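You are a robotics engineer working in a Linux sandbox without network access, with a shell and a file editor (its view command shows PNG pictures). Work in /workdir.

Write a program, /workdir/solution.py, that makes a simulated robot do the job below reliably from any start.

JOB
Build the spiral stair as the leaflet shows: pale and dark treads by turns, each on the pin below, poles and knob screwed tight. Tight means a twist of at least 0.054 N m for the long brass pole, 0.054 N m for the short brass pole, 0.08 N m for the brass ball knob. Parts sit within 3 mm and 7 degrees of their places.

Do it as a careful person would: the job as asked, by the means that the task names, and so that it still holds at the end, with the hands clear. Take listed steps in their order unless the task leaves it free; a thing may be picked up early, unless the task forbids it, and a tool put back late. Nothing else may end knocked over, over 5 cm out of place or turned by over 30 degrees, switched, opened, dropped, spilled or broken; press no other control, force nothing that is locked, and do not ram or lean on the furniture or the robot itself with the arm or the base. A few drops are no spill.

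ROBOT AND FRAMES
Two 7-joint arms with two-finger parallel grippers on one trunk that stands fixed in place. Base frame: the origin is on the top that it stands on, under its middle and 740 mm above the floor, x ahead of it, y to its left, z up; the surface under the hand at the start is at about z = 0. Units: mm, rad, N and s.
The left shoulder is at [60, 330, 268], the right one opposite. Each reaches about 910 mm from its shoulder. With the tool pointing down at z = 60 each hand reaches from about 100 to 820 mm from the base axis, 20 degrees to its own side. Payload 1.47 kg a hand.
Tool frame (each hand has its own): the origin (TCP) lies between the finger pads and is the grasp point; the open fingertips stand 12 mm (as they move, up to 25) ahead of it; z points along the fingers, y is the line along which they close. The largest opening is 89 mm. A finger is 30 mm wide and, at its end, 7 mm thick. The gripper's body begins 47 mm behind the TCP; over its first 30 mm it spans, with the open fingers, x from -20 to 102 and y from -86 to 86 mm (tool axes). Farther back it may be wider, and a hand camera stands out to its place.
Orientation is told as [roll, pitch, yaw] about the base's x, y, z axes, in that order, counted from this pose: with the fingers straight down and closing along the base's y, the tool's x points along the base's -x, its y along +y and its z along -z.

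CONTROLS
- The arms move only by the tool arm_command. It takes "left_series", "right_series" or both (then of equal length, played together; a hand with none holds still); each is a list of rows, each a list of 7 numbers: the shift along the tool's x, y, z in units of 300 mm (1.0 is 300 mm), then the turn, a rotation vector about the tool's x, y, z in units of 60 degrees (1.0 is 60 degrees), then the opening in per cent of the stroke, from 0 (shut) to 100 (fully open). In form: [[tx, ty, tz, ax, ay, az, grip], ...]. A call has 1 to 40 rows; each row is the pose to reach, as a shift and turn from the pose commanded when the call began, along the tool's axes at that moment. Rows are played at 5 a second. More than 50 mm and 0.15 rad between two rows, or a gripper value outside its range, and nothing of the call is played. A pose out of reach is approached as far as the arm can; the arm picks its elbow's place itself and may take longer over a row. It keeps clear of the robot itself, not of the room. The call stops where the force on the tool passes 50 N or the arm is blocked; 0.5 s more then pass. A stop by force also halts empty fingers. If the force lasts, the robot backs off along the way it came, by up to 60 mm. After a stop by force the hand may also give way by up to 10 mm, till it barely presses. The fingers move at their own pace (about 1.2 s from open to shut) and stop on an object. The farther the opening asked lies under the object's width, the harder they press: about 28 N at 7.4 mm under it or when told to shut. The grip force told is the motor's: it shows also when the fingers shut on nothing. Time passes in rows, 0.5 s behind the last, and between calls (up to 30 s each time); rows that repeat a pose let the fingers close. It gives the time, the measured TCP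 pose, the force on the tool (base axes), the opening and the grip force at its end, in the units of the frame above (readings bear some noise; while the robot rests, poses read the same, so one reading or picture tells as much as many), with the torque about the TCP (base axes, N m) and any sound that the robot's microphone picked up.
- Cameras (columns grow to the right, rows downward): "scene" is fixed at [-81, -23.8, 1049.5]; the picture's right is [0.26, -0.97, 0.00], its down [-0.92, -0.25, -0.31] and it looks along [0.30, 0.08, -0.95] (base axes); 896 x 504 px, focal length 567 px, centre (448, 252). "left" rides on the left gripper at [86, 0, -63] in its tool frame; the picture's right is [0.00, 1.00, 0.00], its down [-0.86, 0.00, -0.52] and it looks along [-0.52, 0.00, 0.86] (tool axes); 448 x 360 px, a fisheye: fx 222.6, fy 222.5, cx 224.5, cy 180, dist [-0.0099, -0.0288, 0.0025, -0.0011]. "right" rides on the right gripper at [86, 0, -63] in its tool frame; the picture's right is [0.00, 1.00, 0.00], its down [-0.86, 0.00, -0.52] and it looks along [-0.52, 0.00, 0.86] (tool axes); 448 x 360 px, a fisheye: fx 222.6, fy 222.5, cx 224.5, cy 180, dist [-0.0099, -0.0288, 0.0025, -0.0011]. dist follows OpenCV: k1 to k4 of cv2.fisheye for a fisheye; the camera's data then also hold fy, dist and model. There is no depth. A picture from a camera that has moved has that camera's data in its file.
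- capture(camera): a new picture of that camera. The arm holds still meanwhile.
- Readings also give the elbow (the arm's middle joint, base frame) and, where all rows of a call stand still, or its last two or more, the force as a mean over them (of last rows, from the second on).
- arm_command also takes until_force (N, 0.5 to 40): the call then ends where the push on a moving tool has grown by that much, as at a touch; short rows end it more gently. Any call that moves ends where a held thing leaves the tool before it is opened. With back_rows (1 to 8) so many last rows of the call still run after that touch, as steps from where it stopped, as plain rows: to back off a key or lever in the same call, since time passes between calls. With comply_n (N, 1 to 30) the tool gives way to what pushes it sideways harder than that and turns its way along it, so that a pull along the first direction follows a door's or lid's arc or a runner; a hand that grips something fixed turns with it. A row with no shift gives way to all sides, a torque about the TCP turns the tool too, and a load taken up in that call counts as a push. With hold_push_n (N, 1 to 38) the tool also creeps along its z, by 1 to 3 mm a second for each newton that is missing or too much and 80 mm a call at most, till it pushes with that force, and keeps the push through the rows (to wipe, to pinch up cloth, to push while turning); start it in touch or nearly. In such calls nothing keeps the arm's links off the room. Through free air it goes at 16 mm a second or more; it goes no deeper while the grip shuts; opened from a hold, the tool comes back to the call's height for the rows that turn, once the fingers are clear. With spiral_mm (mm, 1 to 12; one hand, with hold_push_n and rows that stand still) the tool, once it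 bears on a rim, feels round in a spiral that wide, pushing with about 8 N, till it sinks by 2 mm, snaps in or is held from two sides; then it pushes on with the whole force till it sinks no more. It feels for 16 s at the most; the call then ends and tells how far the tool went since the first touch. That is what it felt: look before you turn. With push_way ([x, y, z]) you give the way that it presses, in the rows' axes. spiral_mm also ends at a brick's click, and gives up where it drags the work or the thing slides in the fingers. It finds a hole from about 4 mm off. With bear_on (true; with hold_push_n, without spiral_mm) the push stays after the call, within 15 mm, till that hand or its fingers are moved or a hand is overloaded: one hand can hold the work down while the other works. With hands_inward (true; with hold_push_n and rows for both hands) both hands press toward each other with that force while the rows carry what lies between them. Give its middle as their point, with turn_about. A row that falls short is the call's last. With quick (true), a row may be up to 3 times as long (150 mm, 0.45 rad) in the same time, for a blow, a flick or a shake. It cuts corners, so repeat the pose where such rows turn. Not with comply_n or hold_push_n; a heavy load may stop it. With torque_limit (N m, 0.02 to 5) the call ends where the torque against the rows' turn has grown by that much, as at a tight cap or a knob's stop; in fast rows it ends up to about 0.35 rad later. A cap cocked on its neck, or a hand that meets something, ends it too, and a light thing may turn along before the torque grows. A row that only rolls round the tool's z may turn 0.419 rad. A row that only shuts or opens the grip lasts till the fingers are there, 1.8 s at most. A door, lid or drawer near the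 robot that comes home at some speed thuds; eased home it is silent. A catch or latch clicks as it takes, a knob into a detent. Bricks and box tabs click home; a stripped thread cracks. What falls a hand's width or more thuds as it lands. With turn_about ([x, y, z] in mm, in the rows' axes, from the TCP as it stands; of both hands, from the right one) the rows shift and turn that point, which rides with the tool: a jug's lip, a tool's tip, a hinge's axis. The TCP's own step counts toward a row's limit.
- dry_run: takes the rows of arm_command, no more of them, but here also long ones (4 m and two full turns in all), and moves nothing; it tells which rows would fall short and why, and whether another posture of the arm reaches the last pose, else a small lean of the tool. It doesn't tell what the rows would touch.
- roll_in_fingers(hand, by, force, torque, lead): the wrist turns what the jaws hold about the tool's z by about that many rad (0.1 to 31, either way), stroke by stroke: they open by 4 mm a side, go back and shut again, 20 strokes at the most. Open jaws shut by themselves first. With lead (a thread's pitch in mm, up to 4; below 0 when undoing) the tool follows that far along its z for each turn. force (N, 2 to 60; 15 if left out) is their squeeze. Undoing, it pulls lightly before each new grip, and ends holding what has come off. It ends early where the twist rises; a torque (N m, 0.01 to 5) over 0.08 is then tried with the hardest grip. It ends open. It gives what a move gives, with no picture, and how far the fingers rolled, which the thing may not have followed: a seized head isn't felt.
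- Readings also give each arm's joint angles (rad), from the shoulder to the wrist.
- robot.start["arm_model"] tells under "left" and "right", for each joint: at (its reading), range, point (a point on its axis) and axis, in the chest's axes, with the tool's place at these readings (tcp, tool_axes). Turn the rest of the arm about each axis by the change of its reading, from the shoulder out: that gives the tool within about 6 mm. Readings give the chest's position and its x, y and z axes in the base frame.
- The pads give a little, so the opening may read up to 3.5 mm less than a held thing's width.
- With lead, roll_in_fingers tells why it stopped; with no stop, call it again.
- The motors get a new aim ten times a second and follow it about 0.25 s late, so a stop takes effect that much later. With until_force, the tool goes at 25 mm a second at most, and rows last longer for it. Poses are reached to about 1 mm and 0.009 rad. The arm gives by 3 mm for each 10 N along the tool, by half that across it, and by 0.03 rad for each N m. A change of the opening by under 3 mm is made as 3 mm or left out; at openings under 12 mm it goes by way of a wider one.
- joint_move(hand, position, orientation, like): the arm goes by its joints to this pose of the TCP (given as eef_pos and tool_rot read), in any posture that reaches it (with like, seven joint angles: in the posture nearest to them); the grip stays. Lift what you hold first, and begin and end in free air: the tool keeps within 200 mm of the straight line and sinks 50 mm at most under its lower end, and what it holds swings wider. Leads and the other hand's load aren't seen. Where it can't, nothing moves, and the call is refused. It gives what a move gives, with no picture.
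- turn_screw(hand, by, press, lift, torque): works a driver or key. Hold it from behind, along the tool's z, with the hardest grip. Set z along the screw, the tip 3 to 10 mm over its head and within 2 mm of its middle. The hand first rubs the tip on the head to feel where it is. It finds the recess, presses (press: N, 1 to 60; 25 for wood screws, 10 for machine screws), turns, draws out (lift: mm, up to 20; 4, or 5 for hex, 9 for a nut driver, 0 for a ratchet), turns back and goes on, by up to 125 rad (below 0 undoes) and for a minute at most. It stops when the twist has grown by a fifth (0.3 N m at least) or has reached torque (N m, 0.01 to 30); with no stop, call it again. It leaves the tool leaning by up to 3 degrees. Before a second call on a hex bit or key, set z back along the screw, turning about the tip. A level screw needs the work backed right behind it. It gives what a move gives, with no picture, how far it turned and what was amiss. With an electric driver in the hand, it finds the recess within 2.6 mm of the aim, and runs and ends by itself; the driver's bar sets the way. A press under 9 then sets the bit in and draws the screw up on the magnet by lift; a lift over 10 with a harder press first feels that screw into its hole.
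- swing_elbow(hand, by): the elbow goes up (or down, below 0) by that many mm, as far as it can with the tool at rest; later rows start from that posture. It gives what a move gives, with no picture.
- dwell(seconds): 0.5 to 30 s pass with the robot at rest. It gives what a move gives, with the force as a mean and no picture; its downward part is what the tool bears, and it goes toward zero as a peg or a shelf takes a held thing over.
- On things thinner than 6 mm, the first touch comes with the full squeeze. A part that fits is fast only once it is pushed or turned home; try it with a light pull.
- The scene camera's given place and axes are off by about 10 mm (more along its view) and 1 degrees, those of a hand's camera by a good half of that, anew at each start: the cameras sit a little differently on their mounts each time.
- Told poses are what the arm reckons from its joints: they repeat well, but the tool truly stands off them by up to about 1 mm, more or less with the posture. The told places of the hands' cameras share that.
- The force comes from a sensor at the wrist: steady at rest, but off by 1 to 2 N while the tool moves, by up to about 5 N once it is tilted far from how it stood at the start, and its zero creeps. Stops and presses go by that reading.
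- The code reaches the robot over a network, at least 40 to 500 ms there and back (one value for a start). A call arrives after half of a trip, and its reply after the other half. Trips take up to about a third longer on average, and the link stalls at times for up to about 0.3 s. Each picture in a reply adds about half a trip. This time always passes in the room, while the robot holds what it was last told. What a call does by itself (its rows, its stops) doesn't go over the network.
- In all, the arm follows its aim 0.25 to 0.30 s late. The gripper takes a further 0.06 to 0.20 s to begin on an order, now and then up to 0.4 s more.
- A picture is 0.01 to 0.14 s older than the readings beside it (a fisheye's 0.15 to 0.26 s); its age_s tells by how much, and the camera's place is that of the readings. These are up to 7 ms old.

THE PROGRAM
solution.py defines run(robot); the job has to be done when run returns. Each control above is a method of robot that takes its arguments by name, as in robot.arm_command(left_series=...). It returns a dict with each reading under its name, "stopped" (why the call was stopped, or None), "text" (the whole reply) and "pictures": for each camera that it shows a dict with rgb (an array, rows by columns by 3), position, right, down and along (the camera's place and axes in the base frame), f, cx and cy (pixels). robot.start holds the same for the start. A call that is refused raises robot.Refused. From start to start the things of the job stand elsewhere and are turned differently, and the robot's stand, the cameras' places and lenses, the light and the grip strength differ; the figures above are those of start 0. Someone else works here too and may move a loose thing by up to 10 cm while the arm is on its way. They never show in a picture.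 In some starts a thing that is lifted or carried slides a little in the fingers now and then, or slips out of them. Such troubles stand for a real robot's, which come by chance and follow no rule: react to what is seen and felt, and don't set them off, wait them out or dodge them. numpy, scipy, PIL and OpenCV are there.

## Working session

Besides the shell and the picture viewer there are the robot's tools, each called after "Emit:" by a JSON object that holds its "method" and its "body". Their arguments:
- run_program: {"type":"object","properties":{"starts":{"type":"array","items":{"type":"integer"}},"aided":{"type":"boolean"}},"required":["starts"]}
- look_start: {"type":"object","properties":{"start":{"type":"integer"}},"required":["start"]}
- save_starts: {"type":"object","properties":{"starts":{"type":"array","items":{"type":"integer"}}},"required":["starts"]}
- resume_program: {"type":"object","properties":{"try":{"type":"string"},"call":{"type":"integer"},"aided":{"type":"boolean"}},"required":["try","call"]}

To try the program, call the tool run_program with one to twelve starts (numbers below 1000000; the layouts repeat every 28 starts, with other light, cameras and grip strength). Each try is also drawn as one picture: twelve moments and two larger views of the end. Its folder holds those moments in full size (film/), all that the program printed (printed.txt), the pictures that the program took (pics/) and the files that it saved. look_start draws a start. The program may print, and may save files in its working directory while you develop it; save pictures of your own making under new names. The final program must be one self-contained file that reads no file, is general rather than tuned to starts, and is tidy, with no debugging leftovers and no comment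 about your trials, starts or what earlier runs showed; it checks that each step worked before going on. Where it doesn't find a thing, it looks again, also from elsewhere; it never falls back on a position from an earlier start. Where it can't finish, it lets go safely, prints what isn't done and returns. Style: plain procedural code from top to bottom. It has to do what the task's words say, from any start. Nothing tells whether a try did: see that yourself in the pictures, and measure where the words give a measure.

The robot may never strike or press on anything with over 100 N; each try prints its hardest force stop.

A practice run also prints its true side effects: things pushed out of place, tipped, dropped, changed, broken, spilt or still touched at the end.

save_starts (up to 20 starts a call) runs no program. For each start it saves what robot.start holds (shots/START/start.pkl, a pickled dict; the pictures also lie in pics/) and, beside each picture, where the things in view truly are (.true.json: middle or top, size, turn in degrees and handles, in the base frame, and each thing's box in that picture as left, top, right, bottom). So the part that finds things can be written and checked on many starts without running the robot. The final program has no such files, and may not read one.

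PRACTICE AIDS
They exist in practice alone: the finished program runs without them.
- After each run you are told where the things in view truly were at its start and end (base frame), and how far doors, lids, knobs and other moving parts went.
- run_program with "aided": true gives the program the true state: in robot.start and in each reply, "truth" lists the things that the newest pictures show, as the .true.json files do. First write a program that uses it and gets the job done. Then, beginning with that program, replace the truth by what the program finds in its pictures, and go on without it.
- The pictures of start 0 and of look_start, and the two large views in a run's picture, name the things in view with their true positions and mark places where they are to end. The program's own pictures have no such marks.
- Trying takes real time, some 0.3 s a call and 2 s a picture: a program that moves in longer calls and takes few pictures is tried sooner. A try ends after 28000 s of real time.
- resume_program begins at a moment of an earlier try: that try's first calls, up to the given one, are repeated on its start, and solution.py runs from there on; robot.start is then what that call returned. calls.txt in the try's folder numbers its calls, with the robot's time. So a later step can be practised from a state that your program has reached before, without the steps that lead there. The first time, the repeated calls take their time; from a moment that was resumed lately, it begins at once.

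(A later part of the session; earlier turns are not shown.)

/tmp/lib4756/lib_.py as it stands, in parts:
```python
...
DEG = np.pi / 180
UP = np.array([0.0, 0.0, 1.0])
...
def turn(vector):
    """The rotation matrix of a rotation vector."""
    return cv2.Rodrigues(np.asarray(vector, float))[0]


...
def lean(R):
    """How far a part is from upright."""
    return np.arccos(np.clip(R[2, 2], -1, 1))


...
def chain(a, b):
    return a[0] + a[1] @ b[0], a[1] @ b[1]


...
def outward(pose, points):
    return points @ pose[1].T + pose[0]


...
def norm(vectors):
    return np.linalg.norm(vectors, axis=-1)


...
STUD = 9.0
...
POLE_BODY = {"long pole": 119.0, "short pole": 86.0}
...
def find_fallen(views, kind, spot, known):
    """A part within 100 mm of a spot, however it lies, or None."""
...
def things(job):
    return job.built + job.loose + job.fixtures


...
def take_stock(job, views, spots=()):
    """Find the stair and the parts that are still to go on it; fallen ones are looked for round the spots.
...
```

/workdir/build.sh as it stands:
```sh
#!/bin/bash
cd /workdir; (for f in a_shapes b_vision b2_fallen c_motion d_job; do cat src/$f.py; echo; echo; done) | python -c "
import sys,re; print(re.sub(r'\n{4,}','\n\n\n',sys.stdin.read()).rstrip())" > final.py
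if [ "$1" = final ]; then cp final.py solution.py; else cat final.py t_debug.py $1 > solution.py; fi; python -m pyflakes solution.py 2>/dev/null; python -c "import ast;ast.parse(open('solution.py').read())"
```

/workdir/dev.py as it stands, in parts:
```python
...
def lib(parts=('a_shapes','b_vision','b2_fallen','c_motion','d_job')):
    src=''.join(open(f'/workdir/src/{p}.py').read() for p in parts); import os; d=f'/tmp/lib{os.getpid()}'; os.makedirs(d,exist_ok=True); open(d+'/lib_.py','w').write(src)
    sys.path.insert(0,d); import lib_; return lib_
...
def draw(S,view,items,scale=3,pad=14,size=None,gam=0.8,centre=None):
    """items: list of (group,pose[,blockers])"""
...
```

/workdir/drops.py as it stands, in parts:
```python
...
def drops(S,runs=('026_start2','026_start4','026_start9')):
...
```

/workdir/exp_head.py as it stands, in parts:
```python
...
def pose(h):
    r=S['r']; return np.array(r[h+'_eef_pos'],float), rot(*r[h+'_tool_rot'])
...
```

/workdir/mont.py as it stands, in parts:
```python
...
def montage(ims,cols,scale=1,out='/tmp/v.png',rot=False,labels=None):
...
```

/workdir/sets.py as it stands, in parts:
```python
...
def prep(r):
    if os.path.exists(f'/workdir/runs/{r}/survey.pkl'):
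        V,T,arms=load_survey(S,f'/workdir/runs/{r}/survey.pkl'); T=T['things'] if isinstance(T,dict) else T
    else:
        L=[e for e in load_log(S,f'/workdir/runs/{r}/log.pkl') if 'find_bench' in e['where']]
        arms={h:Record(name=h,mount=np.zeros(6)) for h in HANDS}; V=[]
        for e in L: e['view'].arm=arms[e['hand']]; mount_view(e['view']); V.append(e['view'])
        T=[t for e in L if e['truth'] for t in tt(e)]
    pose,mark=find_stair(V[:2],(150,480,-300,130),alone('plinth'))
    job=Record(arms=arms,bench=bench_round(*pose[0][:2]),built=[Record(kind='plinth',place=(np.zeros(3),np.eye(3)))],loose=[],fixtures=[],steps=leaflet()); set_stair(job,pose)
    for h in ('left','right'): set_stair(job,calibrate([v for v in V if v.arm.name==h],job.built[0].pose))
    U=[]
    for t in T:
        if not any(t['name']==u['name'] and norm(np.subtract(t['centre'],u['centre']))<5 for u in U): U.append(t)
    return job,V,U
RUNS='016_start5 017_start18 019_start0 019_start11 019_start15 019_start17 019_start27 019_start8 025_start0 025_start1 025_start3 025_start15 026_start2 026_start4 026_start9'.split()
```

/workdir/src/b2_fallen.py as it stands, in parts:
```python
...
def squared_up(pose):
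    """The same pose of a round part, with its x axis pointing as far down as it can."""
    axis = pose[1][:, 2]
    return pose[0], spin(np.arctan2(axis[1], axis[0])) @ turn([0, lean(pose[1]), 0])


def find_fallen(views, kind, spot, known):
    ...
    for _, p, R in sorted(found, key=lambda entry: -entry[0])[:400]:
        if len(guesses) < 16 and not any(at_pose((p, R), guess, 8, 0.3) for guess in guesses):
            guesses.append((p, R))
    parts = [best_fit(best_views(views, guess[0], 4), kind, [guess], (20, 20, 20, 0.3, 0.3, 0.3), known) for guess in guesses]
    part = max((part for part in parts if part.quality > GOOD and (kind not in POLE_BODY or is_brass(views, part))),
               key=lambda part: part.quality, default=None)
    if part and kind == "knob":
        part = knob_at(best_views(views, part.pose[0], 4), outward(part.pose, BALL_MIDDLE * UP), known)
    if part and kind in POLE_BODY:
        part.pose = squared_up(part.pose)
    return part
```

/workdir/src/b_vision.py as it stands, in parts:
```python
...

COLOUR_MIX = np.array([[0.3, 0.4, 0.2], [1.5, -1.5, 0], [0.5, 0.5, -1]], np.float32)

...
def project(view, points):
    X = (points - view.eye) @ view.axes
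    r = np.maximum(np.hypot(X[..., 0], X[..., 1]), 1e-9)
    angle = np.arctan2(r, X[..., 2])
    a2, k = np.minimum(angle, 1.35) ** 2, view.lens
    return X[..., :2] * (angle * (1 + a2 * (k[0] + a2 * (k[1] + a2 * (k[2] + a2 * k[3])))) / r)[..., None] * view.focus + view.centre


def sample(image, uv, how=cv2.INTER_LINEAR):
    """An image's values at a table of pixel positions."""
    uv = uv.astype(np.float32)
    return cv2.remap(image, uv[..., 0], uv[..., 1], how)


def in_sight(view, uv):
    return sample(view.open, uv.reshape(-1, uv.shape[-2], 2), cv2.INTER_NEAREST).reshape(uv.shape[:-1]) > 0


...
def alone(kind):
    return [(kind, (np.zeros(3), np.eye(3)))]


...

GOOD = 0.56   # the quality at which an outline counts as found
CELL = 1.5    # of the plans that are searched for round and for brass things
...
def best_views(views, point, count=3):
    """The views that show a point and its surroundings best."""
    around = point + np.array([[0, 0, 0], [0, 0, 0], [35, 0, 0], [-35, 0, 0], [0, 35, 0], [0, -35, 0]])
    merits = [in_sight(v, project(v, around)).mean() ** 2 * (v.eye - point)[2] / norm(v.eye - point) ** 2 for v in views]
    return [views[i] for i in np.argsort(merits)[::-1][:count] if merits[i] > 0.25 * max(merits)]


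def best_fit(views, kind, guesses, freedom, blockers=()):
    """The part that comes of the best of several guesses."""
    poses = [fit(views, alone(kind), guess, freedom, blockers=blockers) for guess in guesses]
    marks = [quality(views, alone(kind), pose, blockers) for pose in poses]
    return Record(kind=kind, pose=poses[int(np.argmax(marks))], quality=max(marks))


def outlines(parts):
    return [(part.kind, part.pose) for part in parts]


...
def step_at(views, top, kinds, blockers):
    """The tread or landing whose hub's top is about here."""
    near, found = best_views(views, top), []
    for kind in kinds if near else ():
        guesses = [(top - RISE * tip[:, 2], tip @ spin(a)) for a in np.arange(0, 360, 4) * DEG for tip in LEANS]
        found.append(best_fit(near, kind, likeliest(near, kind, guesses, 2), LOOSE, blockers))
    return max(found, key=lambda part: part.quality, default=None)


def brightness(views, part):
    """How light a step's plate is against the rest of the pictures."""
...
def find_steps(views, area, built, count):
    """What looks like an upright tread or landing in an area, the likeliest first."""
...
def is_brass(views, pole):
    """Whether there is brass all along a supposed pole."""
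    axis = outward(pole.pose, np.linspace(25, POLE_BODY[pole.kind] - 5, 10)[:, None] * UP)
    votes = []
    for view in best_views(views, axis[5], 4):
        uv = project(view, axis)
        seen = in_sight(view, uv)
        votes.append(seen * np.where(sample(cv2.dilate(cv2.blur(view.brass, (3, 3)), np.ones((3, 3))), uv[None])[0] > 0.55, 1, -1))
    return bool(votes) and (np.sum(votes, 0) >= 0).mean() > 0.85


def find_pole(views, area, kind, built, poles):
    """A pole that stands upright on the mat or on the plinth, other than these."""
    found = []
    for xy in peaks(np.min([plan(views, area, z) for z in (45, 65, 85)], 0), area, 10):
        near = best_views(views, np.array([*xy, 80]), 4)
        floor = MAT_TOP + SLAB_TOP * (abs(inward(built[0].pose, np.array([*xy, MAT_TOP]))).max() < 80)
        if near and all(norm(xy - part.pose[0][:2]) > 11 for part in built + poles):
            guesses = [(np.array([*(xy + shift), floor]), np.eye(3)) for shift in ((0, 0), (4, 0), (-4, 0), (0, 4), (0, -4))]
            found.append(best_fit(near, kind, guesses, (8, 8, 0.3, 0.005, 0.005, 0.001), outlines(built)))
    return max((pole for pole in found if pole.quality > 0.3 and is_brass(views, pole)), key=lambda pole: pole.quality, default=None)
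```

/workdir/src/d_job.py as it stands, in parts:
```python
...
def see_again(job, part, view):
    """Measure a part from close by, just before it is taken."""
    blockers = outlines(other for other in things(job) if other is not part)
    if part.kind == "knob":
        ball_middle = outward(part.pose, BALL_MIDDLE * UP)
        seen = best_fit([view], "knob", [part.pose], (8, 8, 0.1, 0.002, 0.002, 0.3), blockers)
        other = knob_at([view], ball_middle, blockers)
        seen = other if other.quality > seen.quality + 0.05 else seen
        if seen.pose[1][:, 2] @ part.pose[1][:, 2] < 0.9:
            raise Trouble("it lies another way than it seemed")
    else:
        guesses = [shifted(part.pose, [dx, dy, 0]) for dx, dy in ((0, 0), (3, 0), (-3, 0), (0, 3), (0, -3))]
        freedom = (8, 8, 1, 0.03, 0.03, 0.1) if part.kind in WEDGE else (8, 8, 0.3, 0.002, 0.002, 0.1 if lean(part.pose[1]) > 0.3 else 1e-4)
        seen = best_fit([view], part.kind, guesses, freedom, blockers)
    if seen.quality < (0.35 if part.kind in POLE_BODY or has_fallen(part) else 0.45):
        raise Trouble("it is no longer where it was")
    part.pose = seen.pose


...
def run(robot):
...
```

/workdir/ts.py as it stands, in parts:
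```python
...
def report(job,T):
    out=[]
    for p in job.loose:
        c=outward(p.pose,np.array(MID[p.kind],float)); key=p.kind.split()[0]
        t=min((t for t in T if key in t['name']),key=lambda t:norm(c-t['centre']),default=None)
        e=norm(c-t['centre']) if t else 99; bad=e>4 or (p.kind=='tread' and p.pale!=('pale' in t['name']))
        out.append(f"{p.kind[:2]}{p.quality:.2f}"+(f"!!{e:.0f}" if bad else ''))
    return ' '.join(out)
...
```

```bash
cd /workdir; python - <<'E'
p='src/b_vision.py'; s=open(p).read()
s=s.replace('''    return max(found, key=lambda part: part.quality, default=None)


def brightness''','''    return max(found, key=lambda part: part.quality + 0.1 * (part.kind == "landing"), default=None)   # it has a tread's edges too


def brightness''')
old=s[s.index('    votes = []\n'):s.index('def find_pole(')]
new='''    total, count = np.zeros(len(axis)), np.zeros(len(axis))
    for view in best_views(views, axis[5], 4):
        uv = project(view, axis)
        seen = in_sight(view, uv)
        total, count = total + seen * sample(cv2.dilate(cv2.blur(view.brass, (3, 3)), np.ones((3, 3))), uv[None])[0], count + seen
    return (total > 0.6 * count).mean() > 0.85


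'''
s=s.replace(old,new)
s=s.replace('''all(norm(xy - part.pose[0][:2]) > 11 for part in built + poles)''','''all(norm(xy - part.pose[0][:2]) > 30 for part in built + poles)''')
s=s.replace('''(8, 8, 0.3, 0.005, 0.005, 0.001), outlines(built)))''','''(8, 8, 0.3, 0.005, 0.005, 0.001), outlines(built + poles)))''')
open(p,'w').write(s)
E
cat > /tmp/p.py <<'E'
import sys; sys.path.insert(0,'/workdir')
from sets import *
for r in RUNS[int(sys.argv[1])::2]:
    job,V,T=prep(r); ok=take_stock(job,V); B=sorted(round(float(brightness(V,p)),2) for p in job.loose if p.kind=='tread')
    print(r,ok,len(job.fixtures),report(job,T),'\n    ',B,flush=True)
E
(python /tmp/p.py 0 > /tmp/a.txt 2>&1 & python /tmp/p.py 1 > /tmp/b.txt 2>&1; wait); cat /tmp/a.txt /tmp/b.txt | grep -v Warn | sed 's/np.float64//g'
```

```text
016_start5 True 1 tr0.88 tr0.85 tr0.83 tr0.79 tr0.79 tr0.78 tr0.76!!5 tr0.74 tr0.69 la0.69 tr0.68 tr0.66 lo0.58 sh0.45 kn0.78 
     [0.47, 0.49, 0.63, 0.69, 0.82, 1.35, 1.51, 1.54, 1.56, 1.58, 1.59]
019_start0 True 1 tr0.83 tr0.82 tr0.81 tr0.81 tr0.79 tr0.73 tr0.72 tr0.71 tr0.71 la0.70 tr0.67 tr0.65 lo0.54 sh0.44 kn0.63 
     [0.4, 0.42, 0.52, 0.58, 0.84, 1.35, 1.37, 1.5, 1.53, 1.56, 1.75]
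019_start15 True 1 tr0.88 tr0.87 tr0.79 tr0.79 tr0.79 tr0.76 tr0.74 tr0.73 tr0.71 tr0.69 la0.66 tr0.56 lo0.60 sh0.53 kn0.81 
     [0.45, 0.46, 0.66, 0.73, 0.87, 1.32, 1.33, 1.47, 1.56, 1.58, 1.64]
019_start27 True 1 tr0.89 tr0.86 tr0.85 tr0.82 tr0.81 tr0.78 tr0.77 tr0.74 tr0.72 tr0.70 la0.68 tr0.57 lo0.59 sh0.53 kn0.73 
     [0.43, 0.55, 0.65, 0.67, 0.9, 1.34, 1.35, 1.54, 1.54, 1.59, 1.65]
025_start0 True 1 tr0.82 tr0.81 tr0.81 tr0.79 tr0.76 tr0.74 tr0.72 tr0.71 tr0.71 tr0.70 la0.69 tr0.65 lo0.52 sh0.42 kn0.63 
     [0.4, 0.42, 0.51, 0.62, 0.85, 1.34, 1.34, 1.46, 1.5, 1.54, 1.75]
025_start3 True 1 tr0.91 tr0.85 tr0.83 tr0.81 tr0.78 tr0.78 tr0.75!!5 tr0.75 tr0.74 la0.73 tr0.72 tr0.70 lo0.55 sh0.50 kn0.78 
     [0.41, 0.45, 0.63, 0.73, 0.83, 1.5, 1.53, 1.55, 1.58, 1.61, 1.74]
026_start2 True 1 tr0.89 tr0.83 tr0.81 tr0.81 tr0.76 tr0.76 tr0.75 tr0.74 tr0.73 la0.72 tr0.70 tr0.69 lo0.56 sh0.53 kn0.72 
     [0.36, 0.46, 0.62, 0.74, 0.83, 1.53, 1.56, 1.59, 1.6, 1.62, 1.7]
026_start9 True 1 tr0.91 tr0.85 tr0.85 tr0.84 tr0.83 tr0.79 tr0.76 tr0.73 tr0.71 tr0.70 tr0.69 la0.62 lo0.58 sh0.50 kn0.68 
     [0.42, 0.46, 0.65, 0.74, 0.9, 1.54, 1.56, 1.56, 1.57, 1.58, 1.69]
017_start18 False 1 tr0.84 tr0.84 tr0.82 tr0.77 tr0.77 tr0.75 tr0.73 tr0.70 tr0.69 tr0.61 la0.60 lo0.54 sh0.45 kn0.59 
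     [0.44, 0.44, 0.61, 0.68, 0.83, 1.38, 1.45, 1.47, 1.53, 1.66]
019_start11 True 1 tr0.87 tr0.85 tr0.83 tr0.83 tr0.79 tr0.79 tr0.79!!5 tr0.79 tr0.73 tr0.72 tr0.72 la0.63 lo0.58 sh0.51 kn0.80 
     [0.42, 0.47, 0.69, 0.79, 0.81, 1.34, 1.49, 1.55, 1.56, 1.63, 1.64]
019_start17 True 1 tr0.90 tr0.83 tr0.82 tr0.82 tr0.80 tr0.80 tr0.75 tr0.72 tr0.72 tr0.69 la0.66 tr0.62 lo0.58 sh0.47 kn0.65 
     [0.42, 0.47, 0.66, 0.68, 0.82, 1.5, 1.52, 1.58, 1.64, 1.65, 1.7]
019_start8 True 1 tr0.92 tr0.89 tr0.81 tr0.81 tr0.81 tr0.81 tr0.78 tr0.75 tr0.74 tr0.74 la0.71 tr0.70 lo0.62 sh0.52 kn0.81 
     [0.45, 0.54, 0.55, 0.73, 0.96, 1.49, 1.49, 1.55, 1.58, 1.64, 1.64]
025_start1 True 1 tr0.87 tr0.84 tr0.83 tr0.83 tr0.83 tr0.81 tr0.80 tr0.77 tr0.75 tr0.74 la0.67 tr0.67 lo0.62 sh0.52 kn0.76 
     [0.41, 0.53, 0.63, 0.73, 0.78, 1.54, 1.57, 1.63, 1.65, 1.66, 1.69]
025_start15 True 1 tr0.87 tr0.87 tr0.81 tr0.79 tr0.79 tr0.74!!4 tr0.74 tr0.73 tr0.68 tr0.66 la0.65 tr0.57 lo0.59 sh0.53 kn0.79 
     [0.45, 0.5, 0.57, 0.75, 0.88, 1.32, 1.35, 1.45, 1.55, 1.62, 1.64]
026_start4 True 1 tr0.89 tr0.82 tr0.82 tr0.82 tr0.81 tr0.80 tr0.80 tr0.79 tr0.78 la0.74 tr0.70 tr0.70 lo0.53 sh0.47 kn0.69 
     [0.4, 0.46, 0.65, 0.68, 0.82, 1.52, 1.58, 1.59, 1.59, 1.6, 1.75]
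```

```bash
cd /workdir; cat > /tmp/p.py <<'E'
import sys; sys.path.insert(0,'/workdir')
from sets import *
ims=[];lab=[]
for r in RUNS[int(sys.argv[1])::2]:
    job,V,T=prep(r); x,y=job.bench.middle; area=(x - 230, x + 260, y - 470, y + 470)
    F=find_steps(V,area,job.built,25); print(r,[round(p.quality,2) for p in F[10:16]],np.round(F[11].pose[0]-[x,y,0]),round(lean(F[11].pose[1])/DEG),len(best_views(V,F[11].pose[0])),flush=True)
    if F[11].quality<.6:
        for v in best_views(V,F[11].pose[0]): ims.append(draw(S,v,[(alone(F[11].kind),F[11].pose)],size=300,pad=30)); lab.append(r[-7:])
pickle.dump((ims,lab),open(f'/tmp/i{sys.argv[1]}.pkl','wb'))
E
(python /tmp/p.py 0 > /tmp/a.txt 2>&1 & python /tmp/p.py 1 > /tmp/b.txt 2>&1; wait); cat /tmp/a.txt /tmp/b.txt | grep -v Warn | sed 's/np.float64//g; s/np.float32//g'; python -c "
import pickle;from mont import montage
a,b=[pickle.load(open(f'/tmp/i{k}.pkl','rb')) for k in (0,1)]; montage(a[0]+b[0],4,1,labels=a[1]+b[1])"
```

```text
016_start5 [(0.68), (0.66), (0.39), (0.32), (0.32), (0.3)] [223. 271.  11.] 1 3
019_start0 [(0.67), (0.65), (0.36), (0.36), (0.31), (0.3)] [-137.  -98.    3.] 19 3
019_start15 [(0.66), (0.56), (0.46), (0.37), (0.31), (0.29)] [-185. -257.    3.] 10 3
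019_start27 [(0.68), (0.57), (0.4), (0.37), (0.29), (0.27)] [-129. -250.   10.] 8 3
025_start0 [(0.69), (0.65), (0.4), (0.38), (0.35), (0.33)] [-138.  -98.    3.] 16 3
025_start3 [(0.72), (0.7), (0.39), (0.36), (0.33), (0.27)] [198. 275.   8.] 0 3
026_start2 [(0.7), (0.69), (0.41), (0.36), (0.35), (0.33)] [-125. -124.   11.] 9 3
026_start9 [(0.69), (0.62), (0.39), (0.35), (0.33), (0.31)] [ 110. -247.   11.] 1 3
017_start18 [(0.6), (0.54), (0.37), (0.37), (0.34), (0.32)] [-135. -239.   -0.] 1 3
019_start11 [(0.72), (0.63), (0.36), (0.35), (0.35), (0.35)] [ 153. -353.   12.] 1 2
019_start17 [(0.66), (0.62), (0.38), (0.38), (0.34), (0.34)] [-158. -174.   -0.] 1 3
019_start8 [(0.71), (0.7), (0.34), (0.32), (0.28), (0.28)] [-122. -267.   13.] 14 3
025_start1 [(0.67), (0.67), (0.4), (0.4), (0.34), (0.33)] [216. 321.  11.] 0 3
025_start15 [(0.65), (0.57), (0.43), (0.36), (0.31), (0.29)] [-184. -257.    4.] 11 3
026_start4 [(0.7), (0.7), (0.4), (0.37), (0.36), (0.33)] [150.  53.   7.] 4 3
```

View /tmp/v.png

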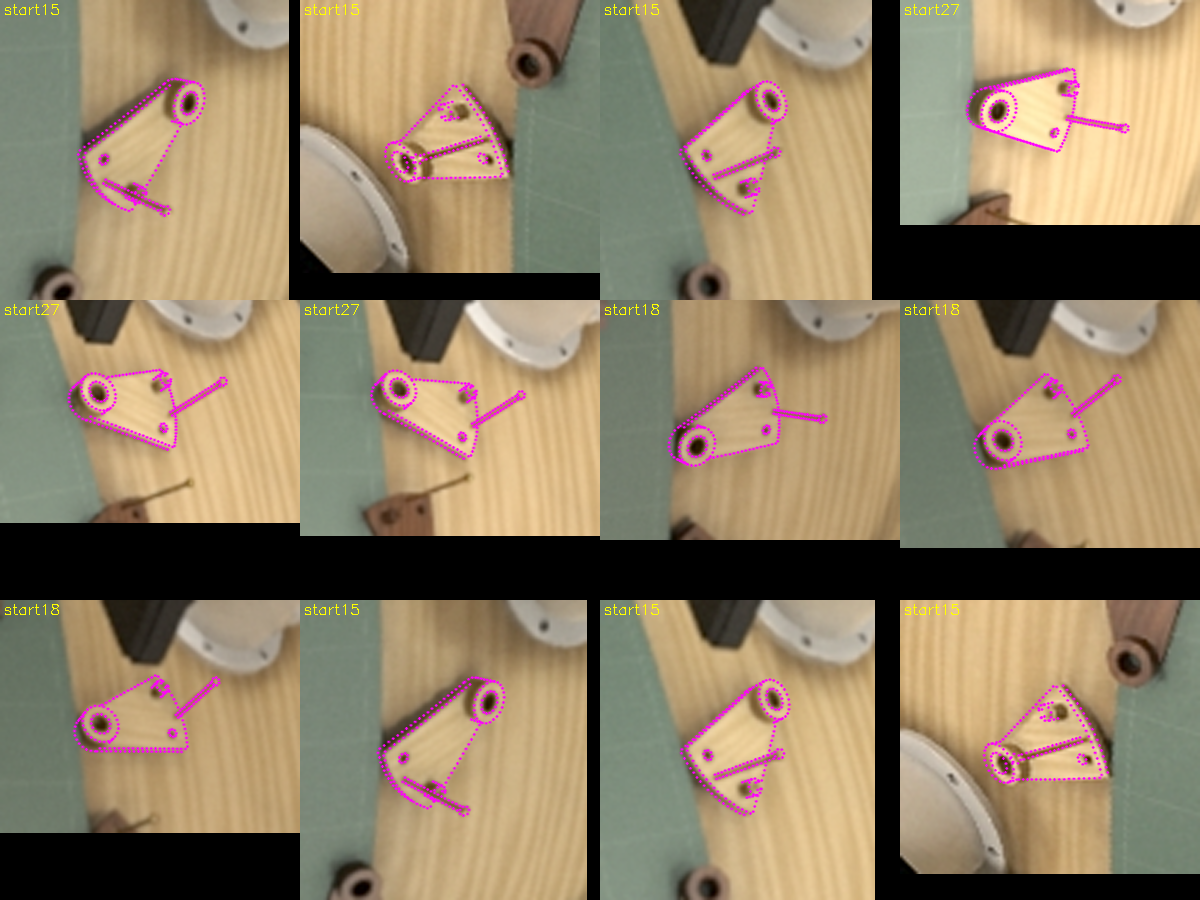

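```bash
cd /workdir; sed -i 's/^GOOD = 0.56/GOOD = 0.52/' src/b_vision.py; sed -i 's/has_fallen(part) else 0.45):/has_fallen(part) else 0.42):/' src/d_job.py
cat > ff.py <<'E'
import os; os.environ['OMP_NUM_THREADS']='1'; os.environ['OPENBLAS_NUM_THREADS']='1'
import sys; sys.path.insert(0,'/workdir')
from drops import *
cv2.setNumThreads(1)
S=lib(); D=drops(S); res={}
MID={'tread':[28,15.4,32.4],'landing':[28,27.5,35],'long pole':[0,0,64],'short pole':[0,0,47.5],'knob':[0,0,15.5]}
for i,d in enumerate(D):
    if d.run[-1] not in sys.argv[1] or not d.true: continue
    t=time.time(); known=S.outlines(S.things(d.job))+[(r.kind,r.pose) for j,r in res.items() if D[j].run==d.run]
    spot=d.at[0][:2] if np.hypot(*(d.at[0][:2]-d.true['centre'][:2]))<90 else np.array(d.true['centre'][:2])+25
    if 'pole' in d.kind and d.true['tilt']<30:
        x,y=d.job.bench.middle; r=S.find_pole(d.views,(x - 230, x + 260, y - 470, y + 470),d.kind,d.job.built,[p for p in d.job.loose if 'pole' in p.kind]); how='up'
    else: r=S.find_fallen(d.views,d.kind,spot,known); how='ff'
    if r: res[i]=r
    print(i,how,d.kind,f'{time.time()-t:.0f}s',r and (f'q{r.quality:.2f}',np.round(S.outward(r.pose,np.array(MID[d.kind]))-d.true['centre']).tolist(),round(np.arccos(r.pose[1][2,2])/S.DEG)),d.true['tilt'],d.true['centre'],flush=True)
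pickle.dump({i:(r.kind,r.pose,r.quality) for i,r in res.items()},open(f'/workdir/ff{sys.argv[1]}.pkl','wb'))
E
(python ff.py 2 > /tmp/a.txt 2>&1 & python ff.py 49 > /tmp/b.txt 2>&1; wait); cat /tmp/a.txt /tmp/b.txt
```

```text
0 ff tread 10s ('q0.79', [-1.0, -0.0, 0.0], 90) 90 [264.0, 54.0, 22.0]
1 ff tread 10s ('q0.87', [-1.0, -0.0, 0.0], 17) 18 [307.0, -105.0, 67.0]
2 ff landing 11s ('q0.83', [0.0, 1.0, -0.0], 1) 0 [356.0, -234.0, 45.0]
3 ff tread 9s ('q0.74', [-0.0, -1.0, -1.0], 117) 117 [302.0, 169.0, 11.0]
4 ff long pole 4s ('q0.75', [-2.0, 8.0, -2.0], 99) 81 [383.0, 50.0, 26.0]
5 ff tread 8s None 90 [325.0, -207.0, 28.0]
6 ff knob 4s ('q0.61', [-2.0, -2.0, 0.0], 81) 82 [322.0, 185.0, 21.0]
7 ff tread 10s ('q0.90', [-1.0, 0.0, 1.0], 1) 0 [303.0, -358.0, 42.0]
8 up short pole 1s None 0 [335.0, -25.0, 76.0]
9 ff tread 10s ('q0.86', [0.0, -1.0, 0.0], 16) 15 [378.0, -59.0, 62.0]
10 ff tread 9s ('q0.78', [48.0, 115.0, -44.0], 0) 69 [331.0, -67.0, 84.0]
11 ff tread 9s ('q0.79', [0.0, 1.0, 0.0], 8) 11 [283.0, -56.0, 68.0]
12 ff landing 10s ('q0.83', [-0.0, 0.0, -1.0], 15) 15 [432.0, -300.0, 52.0]
13 ff tread 9s ('q0.92', [-1.0, -1.0, -0.0], 15) 15 [408.0, -240.0, 51.0]
14 up long pole 1s ('q0.64', [-1.0, -0.0, -6.0], 0) 0 [370.0, 54.0, 80.0]
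15 ff tread 9s ('q0.91', [-1.0, -1.0, 0.0], 0) 0 [246.0, -327.0, 42.0]
16 ff knob 4s None 82 [307.0, 88.0, 21.0]
17 ff tread 9s ('q0.80', [-2.0, 0.0, -1.0], 6) 5 [427.0, -240.0, 45.0]
18 up short pole 1s ('q0.60', [6.0, -101.0, -6.0], 0) 0 [363.0, 155.0, 64.0]
19 ff tread 10s ('q0.80', [-1.0, 0.0, -0.0], 25) 25 [288.0, 135.0, 44.0]
20 ff tread 8s None 0 [294.0, 126.0, 42.0]
21 ff tread 10s ('q0.88', [1.0, -1.0, 1.0], 0) 0 [253.0, 52.0, 42.0]
22 ff tread 9s ('q0.86', [-1.0, -1.0, -0.0], 1) 0 [475.0, -214.0, 42.0]
23 ff landing 10s ('q0.72', [0.0, -0.0, -1.0], 1) 0 [391.0, -265.0, 51.0]
24 ff tread 9s ('q0.92', [2.0, -0.0, 2.0], 0) 0 [286.0, -187.0, 42.0]
25 up long pole 1s ('q0.76', [1.0, 0.0, 0.0], 0) 0 [406.0, 168.0, 74.0]
26 ff tread 9s ('q0.67', [0.0, -0.0, 1.0], 109) 110 [516.0, -51.0, 26.0]
27 ff knob 5s ('q0.75', [1.0, -0.0, 0.0], 81) 82 [175.0, 110.0, 11.0]
28 up short pole 1s ('q0.44', [33.0, -59.0, -1.0], 0) 0 [375.0, 227.0, 58.0]
29 ff tread 9s ('q0.85', [1.0, -1.0, 1.0], 0) 0 [299.0, 118.0, 42.0]
30 ff tread 9s ('q0.69', [39.0, 25.0, 10.0], 52) 0 [289.0, -195.0, 42.0]
```

```bash
cd /workdir; python - <<'E'
p='src/b2_fallen.py'; s=open(p).read()
s=s.replace('''    if part and kind in POLE_BODY:
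        part.pose = squared_up(part.pose)
''','''    if part and kind in POLE_BODY:
        ends = [part.pose, chain(part.pose, ((POLE_BODY[kind] + STUD) * UP, turn([np.pi, 0, 0])))]
        guesses = [chain(pose, (slide * UP, np.eye(3))) for pose in ends for slide in range(-9, 10, 3)]
        part = best_fit(best_views(views, part.pose[0], 4), kind, guesses, (3, 3, 3, 0.05, 0.05, 0.05), known)
        part.pose = squared_up(part.pose)
''')
open(p,'w').write(s)
E
sed 's/if d.run\[-1\] not in sys.argv\[1\] or not d.true: continue/if i>6 or i==5: continue/' ff.py > /tmp/ff2.py; python /tmp/ff2.py x | tail -3; ./build.sh
```

```text
3 ff tread 8s ('q0.74', [-0.0, -1.0, -1.0], 117) 117 [302.0, 169.0, 11.0]
4 ff long pole 4s ('q0.83', [-0.0, -2.0, -0.0], 81) 81 [383.0, 50.0, 26.0]
6 ff knob 4s ('q0.61', [-2.0, -2.0, 0.0], 81) 82 [322.0, 185.0, 21.0]
```

Emit:
{"method": "run_program", "body": {"starts": [0,15,2,5,8,11,18,27], "aided": true}}

```text
start 0: the program ran to its end; ended at 1555 s after 691 calls; force stops 0; side effects: none; picture: runs/027_start0/film.png
truly, at the start (base frame, mm): pale maple tread middle [206.0, -242.0, 42.0], turned 114.0 degrees; dark walnut tread middle [172.0, 109.0, 32.0], turned -132.0 degrees; pale maple tread middle [361.0, -122.0, 42.0], turned -15.0 degrees; dark walnut tread middle [458.0, 249.0, 42.0], turned -130.0 degrees; pale maple tread middle [459.0, 124.0, 42.0], turned -74.0 degrees; dark walnut tread middle [171.0, -36.0, 34.0], turned 62.0 degrees; pale maple tread middle [256.0, 278.0, 42.0], turned -15.0 degrees; dark walnut tread middle [337.0, -240.0, 42.0], turned -6.0 degrees; pale maple tread middle [466.0, -122.0, 42.0], turned -15.0 degrees; dark walnut tread middle [345.0, 296.0, 42.0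], turned 88.0 degrees; pale maple tread middle [351.0, 179.0, 42.0], turned -152.0 degrees; railed landing middle [471.0, -233.0, 45.0], turned -143.0 degrees; long brass pole middle [438.0, 365.0, 74.0], turned 90.0 degrees; short brass pole middle [382.0, 365.0, 58.0], turned 90.0 degrees; brass ball knob middle [308.0, 386.0, 21.0], turned -80.0 degrees; teal t-shirt middle [304.0, 545.0, 34.0], its own corners (two of the hem, then the upper outer ends) [[373.0, 545.0, 2.0], [316.0, 545.0, 1.0], [275.0, 639.0, 1.0], [363.0, 463.0, 5.0]], the middle of its top edge [213.0, 550.0, 2.0], 21% lying open
truly, at the end (base frame, mm): pale maple tread middle [353.0, 37.0, 206.0], turned 1.0 degrees; dark walnut tread middle [357.0, 21.0, 189.0], turned -29.0 degrees; pale maple tread middle [297.0, 37.0, 71.0], turned 119.0 degrees; dark walnut tread middle [341.0, -7.0, 156.0], turned -89.0 degrees; pale maple tread middle [297.0, 5.0, 105.0], turned -180.0 degrees; dark walnut tread middle [293.0, 21.0, 88.0], turned 150.0 degrees; pale maple tread middle [325.0, 53.0, 240.0], turned 61.0 degrees; dark walnut tread middle [341.0, 49.0, 223.0], turned 31.0 degrees; pale maple tread middle [325.0, -11.0, 139.0], turned -119.0 degrees; dark walnut tread middle [309.0, -7.0, 122.0], turned -149.0 degrees; pale maple tread middle [353.0, 5.0, 172.0], turned -59.0 degrees; railed landing middle [295.0, 49.0, 259.0], turned 91.0 degrees; short brass pole middle [325.0, 21.0, 206.0], turned 89.0 degrees; brass ball knob middle [325.0, 21.0, 261.0], turned 165.0 degrees; teal t-shirt middle [304.0, 545.0, 34.0], its own corners (two of the hem, then the upper outer ends) [[373.0, 545.0, 2.0], [316.0, 545.0, 1.0], [275.0, 639.0, 1.0], [363.0, 463.0, 5.0]], the middle of its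 top edge [213.0, 550.0, 2.0], 21% lying open; yellow duster middle [384.0, -495.0, 16.0], its own corners [[398.0, -523.0, 1.0], [309.0, -489.0, 1.0], [391.0, -546.0, 21.0], [520.0, -530.0, 1.0]], 28% lying open











































































































































































































































































































































































































































































































































































































































































































































































































































































































































































































































































































































































































































































































































































































































































































































































































































































































































































































































































































































































































































































































































































































































































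

























































































































































































































































































END calls 691 real 1387 left 0

start 15: the program ran to its end; ended at 1767 s after 771 calls; force stops 0; side effects: none; picture: runs/027_start15/film.png
truly, at the start (base frame, mm): pale maple tread middle [151.0, -215.0, 34.0], turned 28.0 degrees; dark walnut tread middle [260.0, 170.0, 42.0], turned 107.0 degrees; pale maple tread middle [361.0, -122.0, 42.0], turned -15.0 degrees; dark walnut tread middle [466.0, 278.0, 42.0], turned -15.0 degrees; pale maple tread middle [465.0, 102.0, 42.0], turned 110.0 degrees; dark walnut tread middle [202.0, -117.0, 42.0], turned 80.0 degrees; pale maple tread middle [256.0, 278.0, 42.0], turned -15.0 degrees; dark walnut tread middle [337.0, -231.0, 42.0], turned 148.0 degrees; pale maple tread middle [466.0, -122.0, 42.0], turned -15.0 degrees; dark walnut tread middle [361.0, 278.0, 42.0], turned -15.0 degrees; pale maple tread middle [361.0, 178.0, 42.0], turned -15.0 degrees; railed landing middle [477.0, -268.0, 45.0], turned 26.0 degrees; long brass pole middle [438.0, 365.0, 74.0], turned 90.0 degrees; short brass pole middle [382.0, 365.0, 58.0], turned 90.0 degrees; brass ball knob middle [290.0, 365.0, 26.0], turned 90.0 degrees; teal t-shirt middle [304.0, 545.0, 34.0], its own corners (two of the hem, then the upper outer ends) [[373.0, 545.0, 2.0], [316.0, 545.0, 1.0], [275.0, 639.0, 1.0], [363.0, 463.0, 5.0]], the middle of its top edge [213.0, 550.0, 2.0], 21% lying open
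truly, at the end (base frame, mm): pale maple tread middle [324.0, 53.0, 240.0], turned 63.0 degrees; dark walnut tread middle [293.0, 20.0, 88.0], turned 151.0 degrees; pale maple tread middle [297.0, 4.0, 105.0], turned -179.0 degrees; dark walnut tread middle [340.0, 49.0, 223.0], turned 33.0 degrees; pale maple tread middle [326.0, -12.0, 139.0], turned -118.0 degrees; dark walnut tread middle [309.0, -7.0, 122.0], turned -148.0 degrees; pale maple tread middle [352.0, 37.0, 206.0], turned 2.0 degrees; dark walnut tread middle [342.0, -7.0, 156.0], turned -88.0 degrees; pale maple tread middle [353.0, 5.0, 172.0], turned -58.0 degrees; dark walnut tread middle [357.0, 21.0, 189.0], turned -28.0 degrees; pale maple tread middle [297.0, 36.0, 71.0], turned 120.0 degrees; railed landing middle [295.0, 48.0, 259.0], turned 93.0 degrees; short brass pole middle [325.0, 20.0, 206.0], turned 90.0 degrees; brass ball knob middle [325.0, 20.0, 261.0], turned 87.0 degrees; teal t-shirt middle [304.0, 545.0, 34.0], its own corners (two of the hem, then the upper outer ends) [[373.0, 545.0, 2.0], [316.0, 545.0, 1.0], [275.0, 639.0, 1.0], [363.0, 463.0, 5.0]], the middle of its top edge [213.0, 550.0, 2.0], 21% lying open; yellow duster middle [384.0, -495.0, 16.0], its own corners [[398.0, -523.0, 1.0], [309.0, -489.0, 1.0], [391.0, -546.0, 21.0], [520.0, -530.0, 1.0]], 28% lying open







































































































































































































































































































































































































































































































































































































































































































































































































































































































































































































































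





























































































































































































































































































































































































































































































































































































































































































































































































































































































































































































































































































































































































































































































































































































































































































































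END calls 771 real 1545 left 0

start 2: the program ran to its end; ended at 1243 s after 533 calls; force stops 0; side effects: none; picture: runs/027_start2/film.png
truly, at the start (base frame, mm): pale maple tread middle [236.0, -352.0, 42.0], turned 117.0 degrees; dark walnut tread middle [256.0, 78.0, 42.0], turned -15.0 degrees; pale maple tread middle [361.0, -222.0, 42.0], turned -15.0 degrees; dark walnut tread middle [506.0, 217.0, 42.0], turned -178.0 degrees; pale maple tread middle [469.0, 24.0, 42.0], turned -134.0 degrees; dark walnut tread middle [181.0, -225.0, 40.0], turned -144.0 degrees; pale maple tread middle [256.0, 178.0, 42.0], turned -15.0 degrees; dark walnut tread middle [361.0, -322.0, 42.0], turned -15.0 degrees; pale maple tread middle [466.0, -222.0, 42.0], turned -15.0 degrees; dark walnut tread middle [361.0, 178.0, 42.0], turned -15.0 degrees; pale maple tread middle [361.0, 78.0, 42.0], turned -15.0 degrees; railed landing middle [474.0, -323.0, 45.0], turned -35.0 degrees; long brass pole middle [438.0, 265.0, 74.0], turned 90.0 degrees; short brass pole middle [382.0, 265.0, 58.0], turned 90.0 degrees; brass ball knob middle [303.0, 249.0, 21.0], turned -103.0 degrees; slate plinth middle [325.0, -80.0, 29.0], turned -90.0 degrees
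truly, at the end (base frame, mm): pale maple tread middle [324.0, -48.0, 240.0], turned 61.0 degrees; dark walnut tread middle [307.0, -108.0, 122.0], turned -150.0 degrees; pale maple tread middle [296.0, -64.0, 71.0], turned 119.0 degrees; dark walnut tread middle [339.0, -108.0, 156.0], turned -90.0 degrees; pale maple tread middle [351.0, -97.0, 172.0], turned -60.0 degrees; dark walnut tread middle [292.0, -80.0, 88.0], turned 149.0 degrees; pale maple tread middle [352.0, -65.0, 206.0], turned 0.0 degrees; dark walnut tread middle [356.0, -81.0, 189.0], turned -30.0 degrees; pale maple tread middle [296.0, -96.0, 105.0], turned 180.0 degrees; dark walnut tread middle [340.0, -53.0, 223.0], turned 30.0 degrees; pale maple tread middle [323.0, -112.0, 139.0], turned -120.0 degrees; railed landing middle [294.0, -52.0, 259.0], turned 91.0 degrees; short brass pole middle [323.0, -81.0, 206.0], turned 87.0 degrees; brass ball knob middle [323.0, -81.0, 261.0], turned 168.0 degrees; teal t-shirt middle [303.0, 445.0, 34.0], its own corners (two of the hem, then the upper outer ends) [[372.0, 445.0, 2.0], [316.0, 445.0, 1.0], [275.0, 539.0, 1.0], [362.0, 363.0, 5.0]], the middle of its top edge [212.0, 450.0, 2.0], 21% lying open; yellow duster middle [384.0, -595.0, 16.0], its own corners [[398.0, -622.0, 1.0], [309.0, -589.0, 1.0], [392.0, -646.0, 21.0], [520.0, -630.0, 1.0]], 28% lying open





















































































































































































































































































































































































































































































































































































































































































































































































































































































































































































































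















































































































































































































































































































































































































































































































































































































































































































































































































































































































































































































































































































































































































































































































































































































































































































































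END calls 533 real 1206 left 0

start 5: the program ran to its end; ended at 1479 s after 736 calls; force stops 0; side effects: none; picture: runs/027_start5/film.png
truly, at the start (base frame, mm): pale maple tread middle [256.0, -422.0, 42.0], turned -15.0 degrees; dark walnut tread middle [256.0, -22.0, 42.0], turned -15.0 degrees; pale maple tread middle [361.0, -322.0, 42.0], turned -15.0 degrees; dark walnut tread middle [517.0, 99.0, 42.0], turned 141.0 degrees; pale maple tread middle [480.0, -23.0, 42.0], turned -64.0 degrees; dark walnut tread middle [173.0, -314.0, 38.0], turned -59.0 degrees; pale maple tread middle [256.0, 78.0, 42.0], turned -15.0 degrees; dark walnut tread middle [361.0, -422.0, 42.0], turned -15.0 degrees; pale maple tread middle [466.0, -322.0, 42.0], turned -15.0 degrees; dark walnut tread middle [361.0, 78.0, 42.0], turned -15.0 degrees; pale maple tread middle [361.0, -22.0, 42.0], turned -15.0 degrees; railed landing middle [480.0, -465.0, 45.0], turned -47.0 degrees; long brass pole middle [438.0, 165.0, 74.0], turned 90.0 degrees; short brass pole middle [382.0, 165.0, 58.0], turned 90.0 degrees; brass ball knob middle [316.0, 183.0, 21.0], turned 176.0 degrees; slate plinth middle [325.0, -180.0, 29.0], turned -90.0 degrees
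truly, at the end (base frame, mm): pale maple tread middle [326.0, -148.0, 240.0], turned 60.0 degrees; dark walnut tread middle [308.0, -208.0, 122.0], turned -150.0 degrees; pale maple tread middle [353.0, -165.0, 206.0], turned 0.0 degrees; dark walnut tread middle [293.0, -180.0, 88.0], turned 150.0 degrees; pale maple tread middle [324.0, -212.0, 139.0], turned -120.0 degrees; dark walnut tread middle [357.0, -181.0, 189.0], turned -30.0 degrees; pale maple tread middle [297.0, -164.0, 71.0], turned 120.0 degrees; dark walnut tread middle [342.0, -153.0, 223.0], turned 30.0 degrees; pale maple tread middle [352.0, -197.0, 172.0], turned -60.0 degrees; dark walnut tread middle [340.0, -208.0, 155.0], turned -90.0 degrees; pale maple tread middle [297.0, -196.0, 105.0], turned 180.0 degrees; railed landing middle [296.0, -151.0, 260.0], turned 90.0 degrees; short brass pole middle [325.0, -180.0, 206.0], turned 88.0 degrees; brass ball knob middle [289.0, 75.0, 26.0], turned -166.0 degrees; yellow duster middle [384.0, -695.0, 16.0], its own corners [[398.0, -722.0, 1.0], [309.0, -689.0, 1.0], [392.0, -746.0, 21.0], [520.0, -730.0, 1.0]], 28% lying open; teal t-shirt middle [303.0, 345.0, 34.0], its own corners (two of the hem, then the upper outer ends) [[372.0, 345.0, 2.0], [316.0, 345.0, 1.0], [275.0, 439.0, 1.0], [362.0, 263.0, 5.0]], the middle of its top edge [212.0, 350.0, 2.0], 21% lying open












































































































































































































































































































































































































































































































































































































































































































































































































































































































































































































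
























































































































































































































































































































































































































































































































































































































































































































































































































































































































































































































































































































































































































































































































































































































































































































































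END calls 736 real 1145 left 1

start 8: the program ran to its end; ended at 1342 s after 648 calls; force stops 0; side effects: none; picture: runs/027_start8/film.png
truly, at the start (base frame, mm): pale maple tread middle [179.0, -322.0, 38.0], turned 93.0 degrees; dark walnut tread middle [278.0, 77.0, 42.0], turned 99.0 degrees; pale maple tread middle [363.0, -220.0, 42.0], turned 113.0 degrees; dark walnut tread middle [525.0, 230.0, 42.0], turned 45.0 degrees; pale maple tread middle [455.0, 79.0, 42.0], turned 173.0 degrees; dark walnut tread middle [206.0, -217.0, 42.0], turned 35.0 degrees; pale maple tread middle [256.0, 178.0, 42.0], turned -15.0 degrees; dark walnut tread middle [317.0, -316.0, 42.0], turned 11.0 degrees; pale maple tread middle [466.0, -222.0, 42.0], turned -15.0 degrees; dark walnut tread middle [388.0, 170.0, 42.0], turned -88.0 degrees; pale maple tread middle [360.0, 76.0, 42.0], turned -89.0 degrees; railed landing middle [474.0, -324.0, 45.0], turned -35.0 degrees; long brass pole middle [438.0, 265.0, 74.0], turned 90.0 degrees; short brass pole middle [382.0, 265.0, 58.0], turned 90.0 degrees; brass ball knob middle [265.0, 248.0, 21.0], turned -108.0 degrees; slate plinth middle [325.0, -80.0, 29.0], turned -90.0 degrees
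truly, at the end (base frame, mm): pale maple tread middle [178.0, -322.0, 38.0], turned 93.0 degrees; dark walnut tread middle [308.0, -107.0, 121.0], turned -150.0 degrees; pale maple tread middle [297.0, -95.0, 105.0], turned -180.0 degrees; dark walnut tread middle [293.0, -79.0, 88.0], turned 150.0 degrees; pale maple tread middle [353.0, -97.0, 173.0], turned -60.0 degrees; dark walnut tread middle [340.0, -108.0, 155.0], turned -90.0 degrees; pale maple tread middle [354.0, -65.0, 207.0], turned -1.0 degrees; dark walnut tread middle [199.0, -527.0, 32.0], turned 40.0 degrees; pale maple tread middle [297.0, -63.0, 71.0], turned 120.0 degrees; dark walnut tread middle [358.0, -81.0, 190.0], turned -30.0 degrees; pale maple tread middle [324.0, -112.0, 138.0], turned -120.0 degrees; railed landing middle [474.0, -324.0, 45.0], turned -35.0 degrees; short brass pole middle [325.0, -80.0, 206.0], turned 92.0 degrees; brass ball knob middle [265.0, 248.0, 21.0], turned -108.0 degrees; teal t-shirt middle [304.0, 445.0, 34.0], its own corners (two of the hem, then the upper outer ends) [[373.0, 445.0, 2.0], [316.0, 445.0, 1.0], [275.0, 539.0, 1.0], [363.0, 363.0, 5.0]], the middle of its top edge [213.0, 450.0, 2.0], 21% lying open; yellow duster middle [384.0, -595.0, 16.0], its own corners [[398.0, -623.0, 1.0], [309.0, -589.0, 1.0], [391.0, -646.0, 21.0], [520.0, -630.0, 1.0]], 28% lying open


















































































































































































































































































































































































































































































































































































































































































































































































































































































































































































































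



















































































































































































































































































































































































































































































































































































































































































































































































































































































































































































































































































































































































































































































































































































































































































































































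END calls 648 real 924 left 4

start 11: the program ran to its end; ended at 2390 s after 1268 calls; force stops 0; side effects: ss knob is still touched; picture: runs/027_start11/film.png
truly, at the start (base frame, mm): pale maple tread middle [196.0, -281.0, 42.0], turned -42.0 degrees; dark walnut tread middle [206.0, 128.0, 42.0], turned -15.0 degrees; pale maple tread middle [311.0, -172.0, 42.0], turned -15.0 degrees; dark walnut tread middle [416.0, 228.0, 42.0], turned -15.0 degrees; pale maple tread middle [421.0, 5.0, 42.0], turned 129.0 degrees; dark walnut tread middle [107.0, -168.0, 32.0], turned -13.0 degrees; pale maple tread middle [206.0, 228.0, 42.0], turned -15.0 degrees; dark walnut tread middle [311.0, -272.0, 42.0], turned -15.0 degrees; pale maple tread middle [412.0, -160.0, 42.0], turned 97.0 degrees; dark walnut tread middle [311.0, 228.0, 42.0], turned -15.0 degrees; pale maple tread middle [353.0, 113.0, 42.0], turned 30.0 degrees; railed landing middle [394.0, -384.0, 45.0], turned 140.0 degrees; long brass pole middle [388.0, 315.0, 74.0], turned 90.0 degrees; short brass pole middle [332.0, 315.0, 58.0], turned 90.0 degrees; brass ball knob middle [273.0, 313.0, 21.0], turned 23.0 degrees; stair leaflet middle [594.0, -24.0, 133.0], turned -90.0 degrees
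truly, at the end (base frame, mm): pale maple tread middle [303.0, -13.0, 206.0], turned 2.0 degrees; dark walnut tread middle [243.0, -30.0, 88.0], turned 151.0 degrees; pale maple tread middle [247.0, -13.0, 71.0], turned 120.0 degrees; dark walnut tread middle [291.0, -1.0, 223.0], turned 32.0 degrees; pale maple tread middle [303.0, -45.0, 172.0], turned -58.0 degrees; dark walnut tread middle [259.0, -57.0, 122.0], turned -148.0 degrees; pale maple tread middle [275.0, 3.0, 240.0], turned 62.0 degrees; dark walnut tread middle [292.0, -57.0, 155.0], turned -88.0 degrees; pale maple tread middle [276.0, -62.0, 139.0], turned -118.0 degrees; dark walnut tread middle [307.0, -29.0, 189.0], turned -28.0 degrees; pale maple tread middle [247.0, -46.0, 105.0], turned -179.0 degrees; railed landing middle [245.0, -1.0, 259.0], turned 92.0 degrees; short brass pole middle [275.0, -29.0, 206.0], turned 94.0 degrees; brass ball knob middle [283.0, 371.0, 229.0], turned -44.0 degrees; teal t-shirt middle [253.0, 495.0, 34.0], its own corners (two of the hem, then the upper outer ends) [[322.0, 495.0, 2.0], [266.0, 495.0, 1.0], [225.0, 589.0, 1.0], [312.0, 413.0, 5.0]], the middle of its top edge [162.0, 500.0, 2.0], 21% lying open; yellow duster middle [334.0, -545.0, 16.0], its own corners [[348.0, -572.0, 1.0], [259.0, -539.0, 1.0], [342.0, -596.0, 21.0], [470.0, -580.0, 1.0]], 28% lying open



























































































































































































































































































































































































































































































































































































































































































































































































































































































































































































































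








































































































































































































































































































































































































































































































































































































































































































































































































































































































































































































































































































































































































































































































































































































































































































































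END calls 1268 real 1862 left 1

start 18: the program ran to its end; ended at 2053 s after 942 calls; force stops 0; side effects: none; picture: runs/027_start18/film.png
truly, at the start (base frame, mm): pale maple tread middle [159.0, -231.0, 32.0], turned 179.0 degrees; dark walnut tread middle [256.0, 178.0, 42.0], turned -15.0 degrees; pale maple tread middle [361.0, -122.0, 42.0], turned -15.0 degrees; dark walnut tread middle [466.0, 278.0, 42.0], turned -15.0 degrees; pale maple tread middle [479.0, 179.0, 42.0], turned 5.0 degrees; dark walnut tread middle [171.0, -118.0, 38.0], turned -47.0 degrees; pale maple tread middle [256.0, 278.0, 42.0], turned -15.0 degrees; dark walnut tread middle [361.0, -222.0, 42.0], turned -15.0 degrees; pale maple tread middle [470.0, -149.0, 42.0], turned -146.0 degrees; dark walnut tread middle [361.0, 278.0, 42.0], turned -15.0 degrees; pale maple tread middle [361.0, 178.0, 42.0], turned -15.0 degrees; railed landing middle [282.0, -330.0, 45.0], turned 179.0 degrees; long brass pole middle [438.0, 365.0, 74.0], turned 90.0 degrees; short brass pole middle [382.0, 365.0, 58.0], turned 90.0 degrees; brass ball knob middle [319.0, 416.0, 21.0], turned 27.0 degrees; teal t-shirt middle [303.0, 545.0, 34.0], its own corners (two of the hem, then the upper outer ends) [[372.0, 545.0, 2.0], [316.0, 545.0, 1.0], [275.0, 639.0, 1.0], [362.0, 463.0, 5.0]], the middle of its top edge [212.0, 550.0, 2.0], 21% lying open
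truly, at the end (base frame, mm): pale maple tread middle [271.0, -194.0, 42.0], turned 36.0 degrees; dark walnut tread middle [292.0, 20.0, 88.0], turned 150.0 degrees; pale maple tread middle [297.0, 37.0, 71.0], turned 120.0 degrees; dark walnut tread middle [357.0, 19.0, 189.0], turned -30.0 degrees; pale maple tread middle [323.0, -12.0, 138.0], turned -119.0 degrees; dark walnut tread middle [341.0, 48.0, 224.0], turned 30.0 degrees; pale maple tread middle [353.0, 36.0, 207.0], turned 0.0 degrees; dark walnut tread middle [308.0, -8.0, 121.0], turned -149.0 degrees; pale maple tread middle [352.0, 3.0, 172.0], turned -60.0 degrees; dark walnut tread middle [339.0, -8.0, 155.0], turned -90.0 degrees; pale maple tread middle [296.0, 4.0, 105.0], turned -180.0 degrees; railed landing middle [282.0, -330.0, 45.0], turned 179.0 degrees; short brass pole middle [324.0, 20.0, 206.0], turned 90.0 degrees; brass ball knob middle [319.0, 416.0, 21.0], turned 27.0 degrees; teal t-shirt middle [303.0, 545.0, 34.0], its own corners (two of the hem, then the upper outer ends) [[372.0, 545.0, 2.0], [316.0, 545.0, 1.0], [275.0, 639.0, 1.0], [362.0, 463.0, 5.0]], the middle of its top edge [212.0, 550.0, 2.0], 21% lying open; yellow duster middle [384.0, -495.0, 16.0], its own corners [[398.0, -522.0, 1.0], [309.0, -489.0, 1.0], [392.0, -546.0, 21.0], [520.0, -530.0, 1.0]], 28% lying open






















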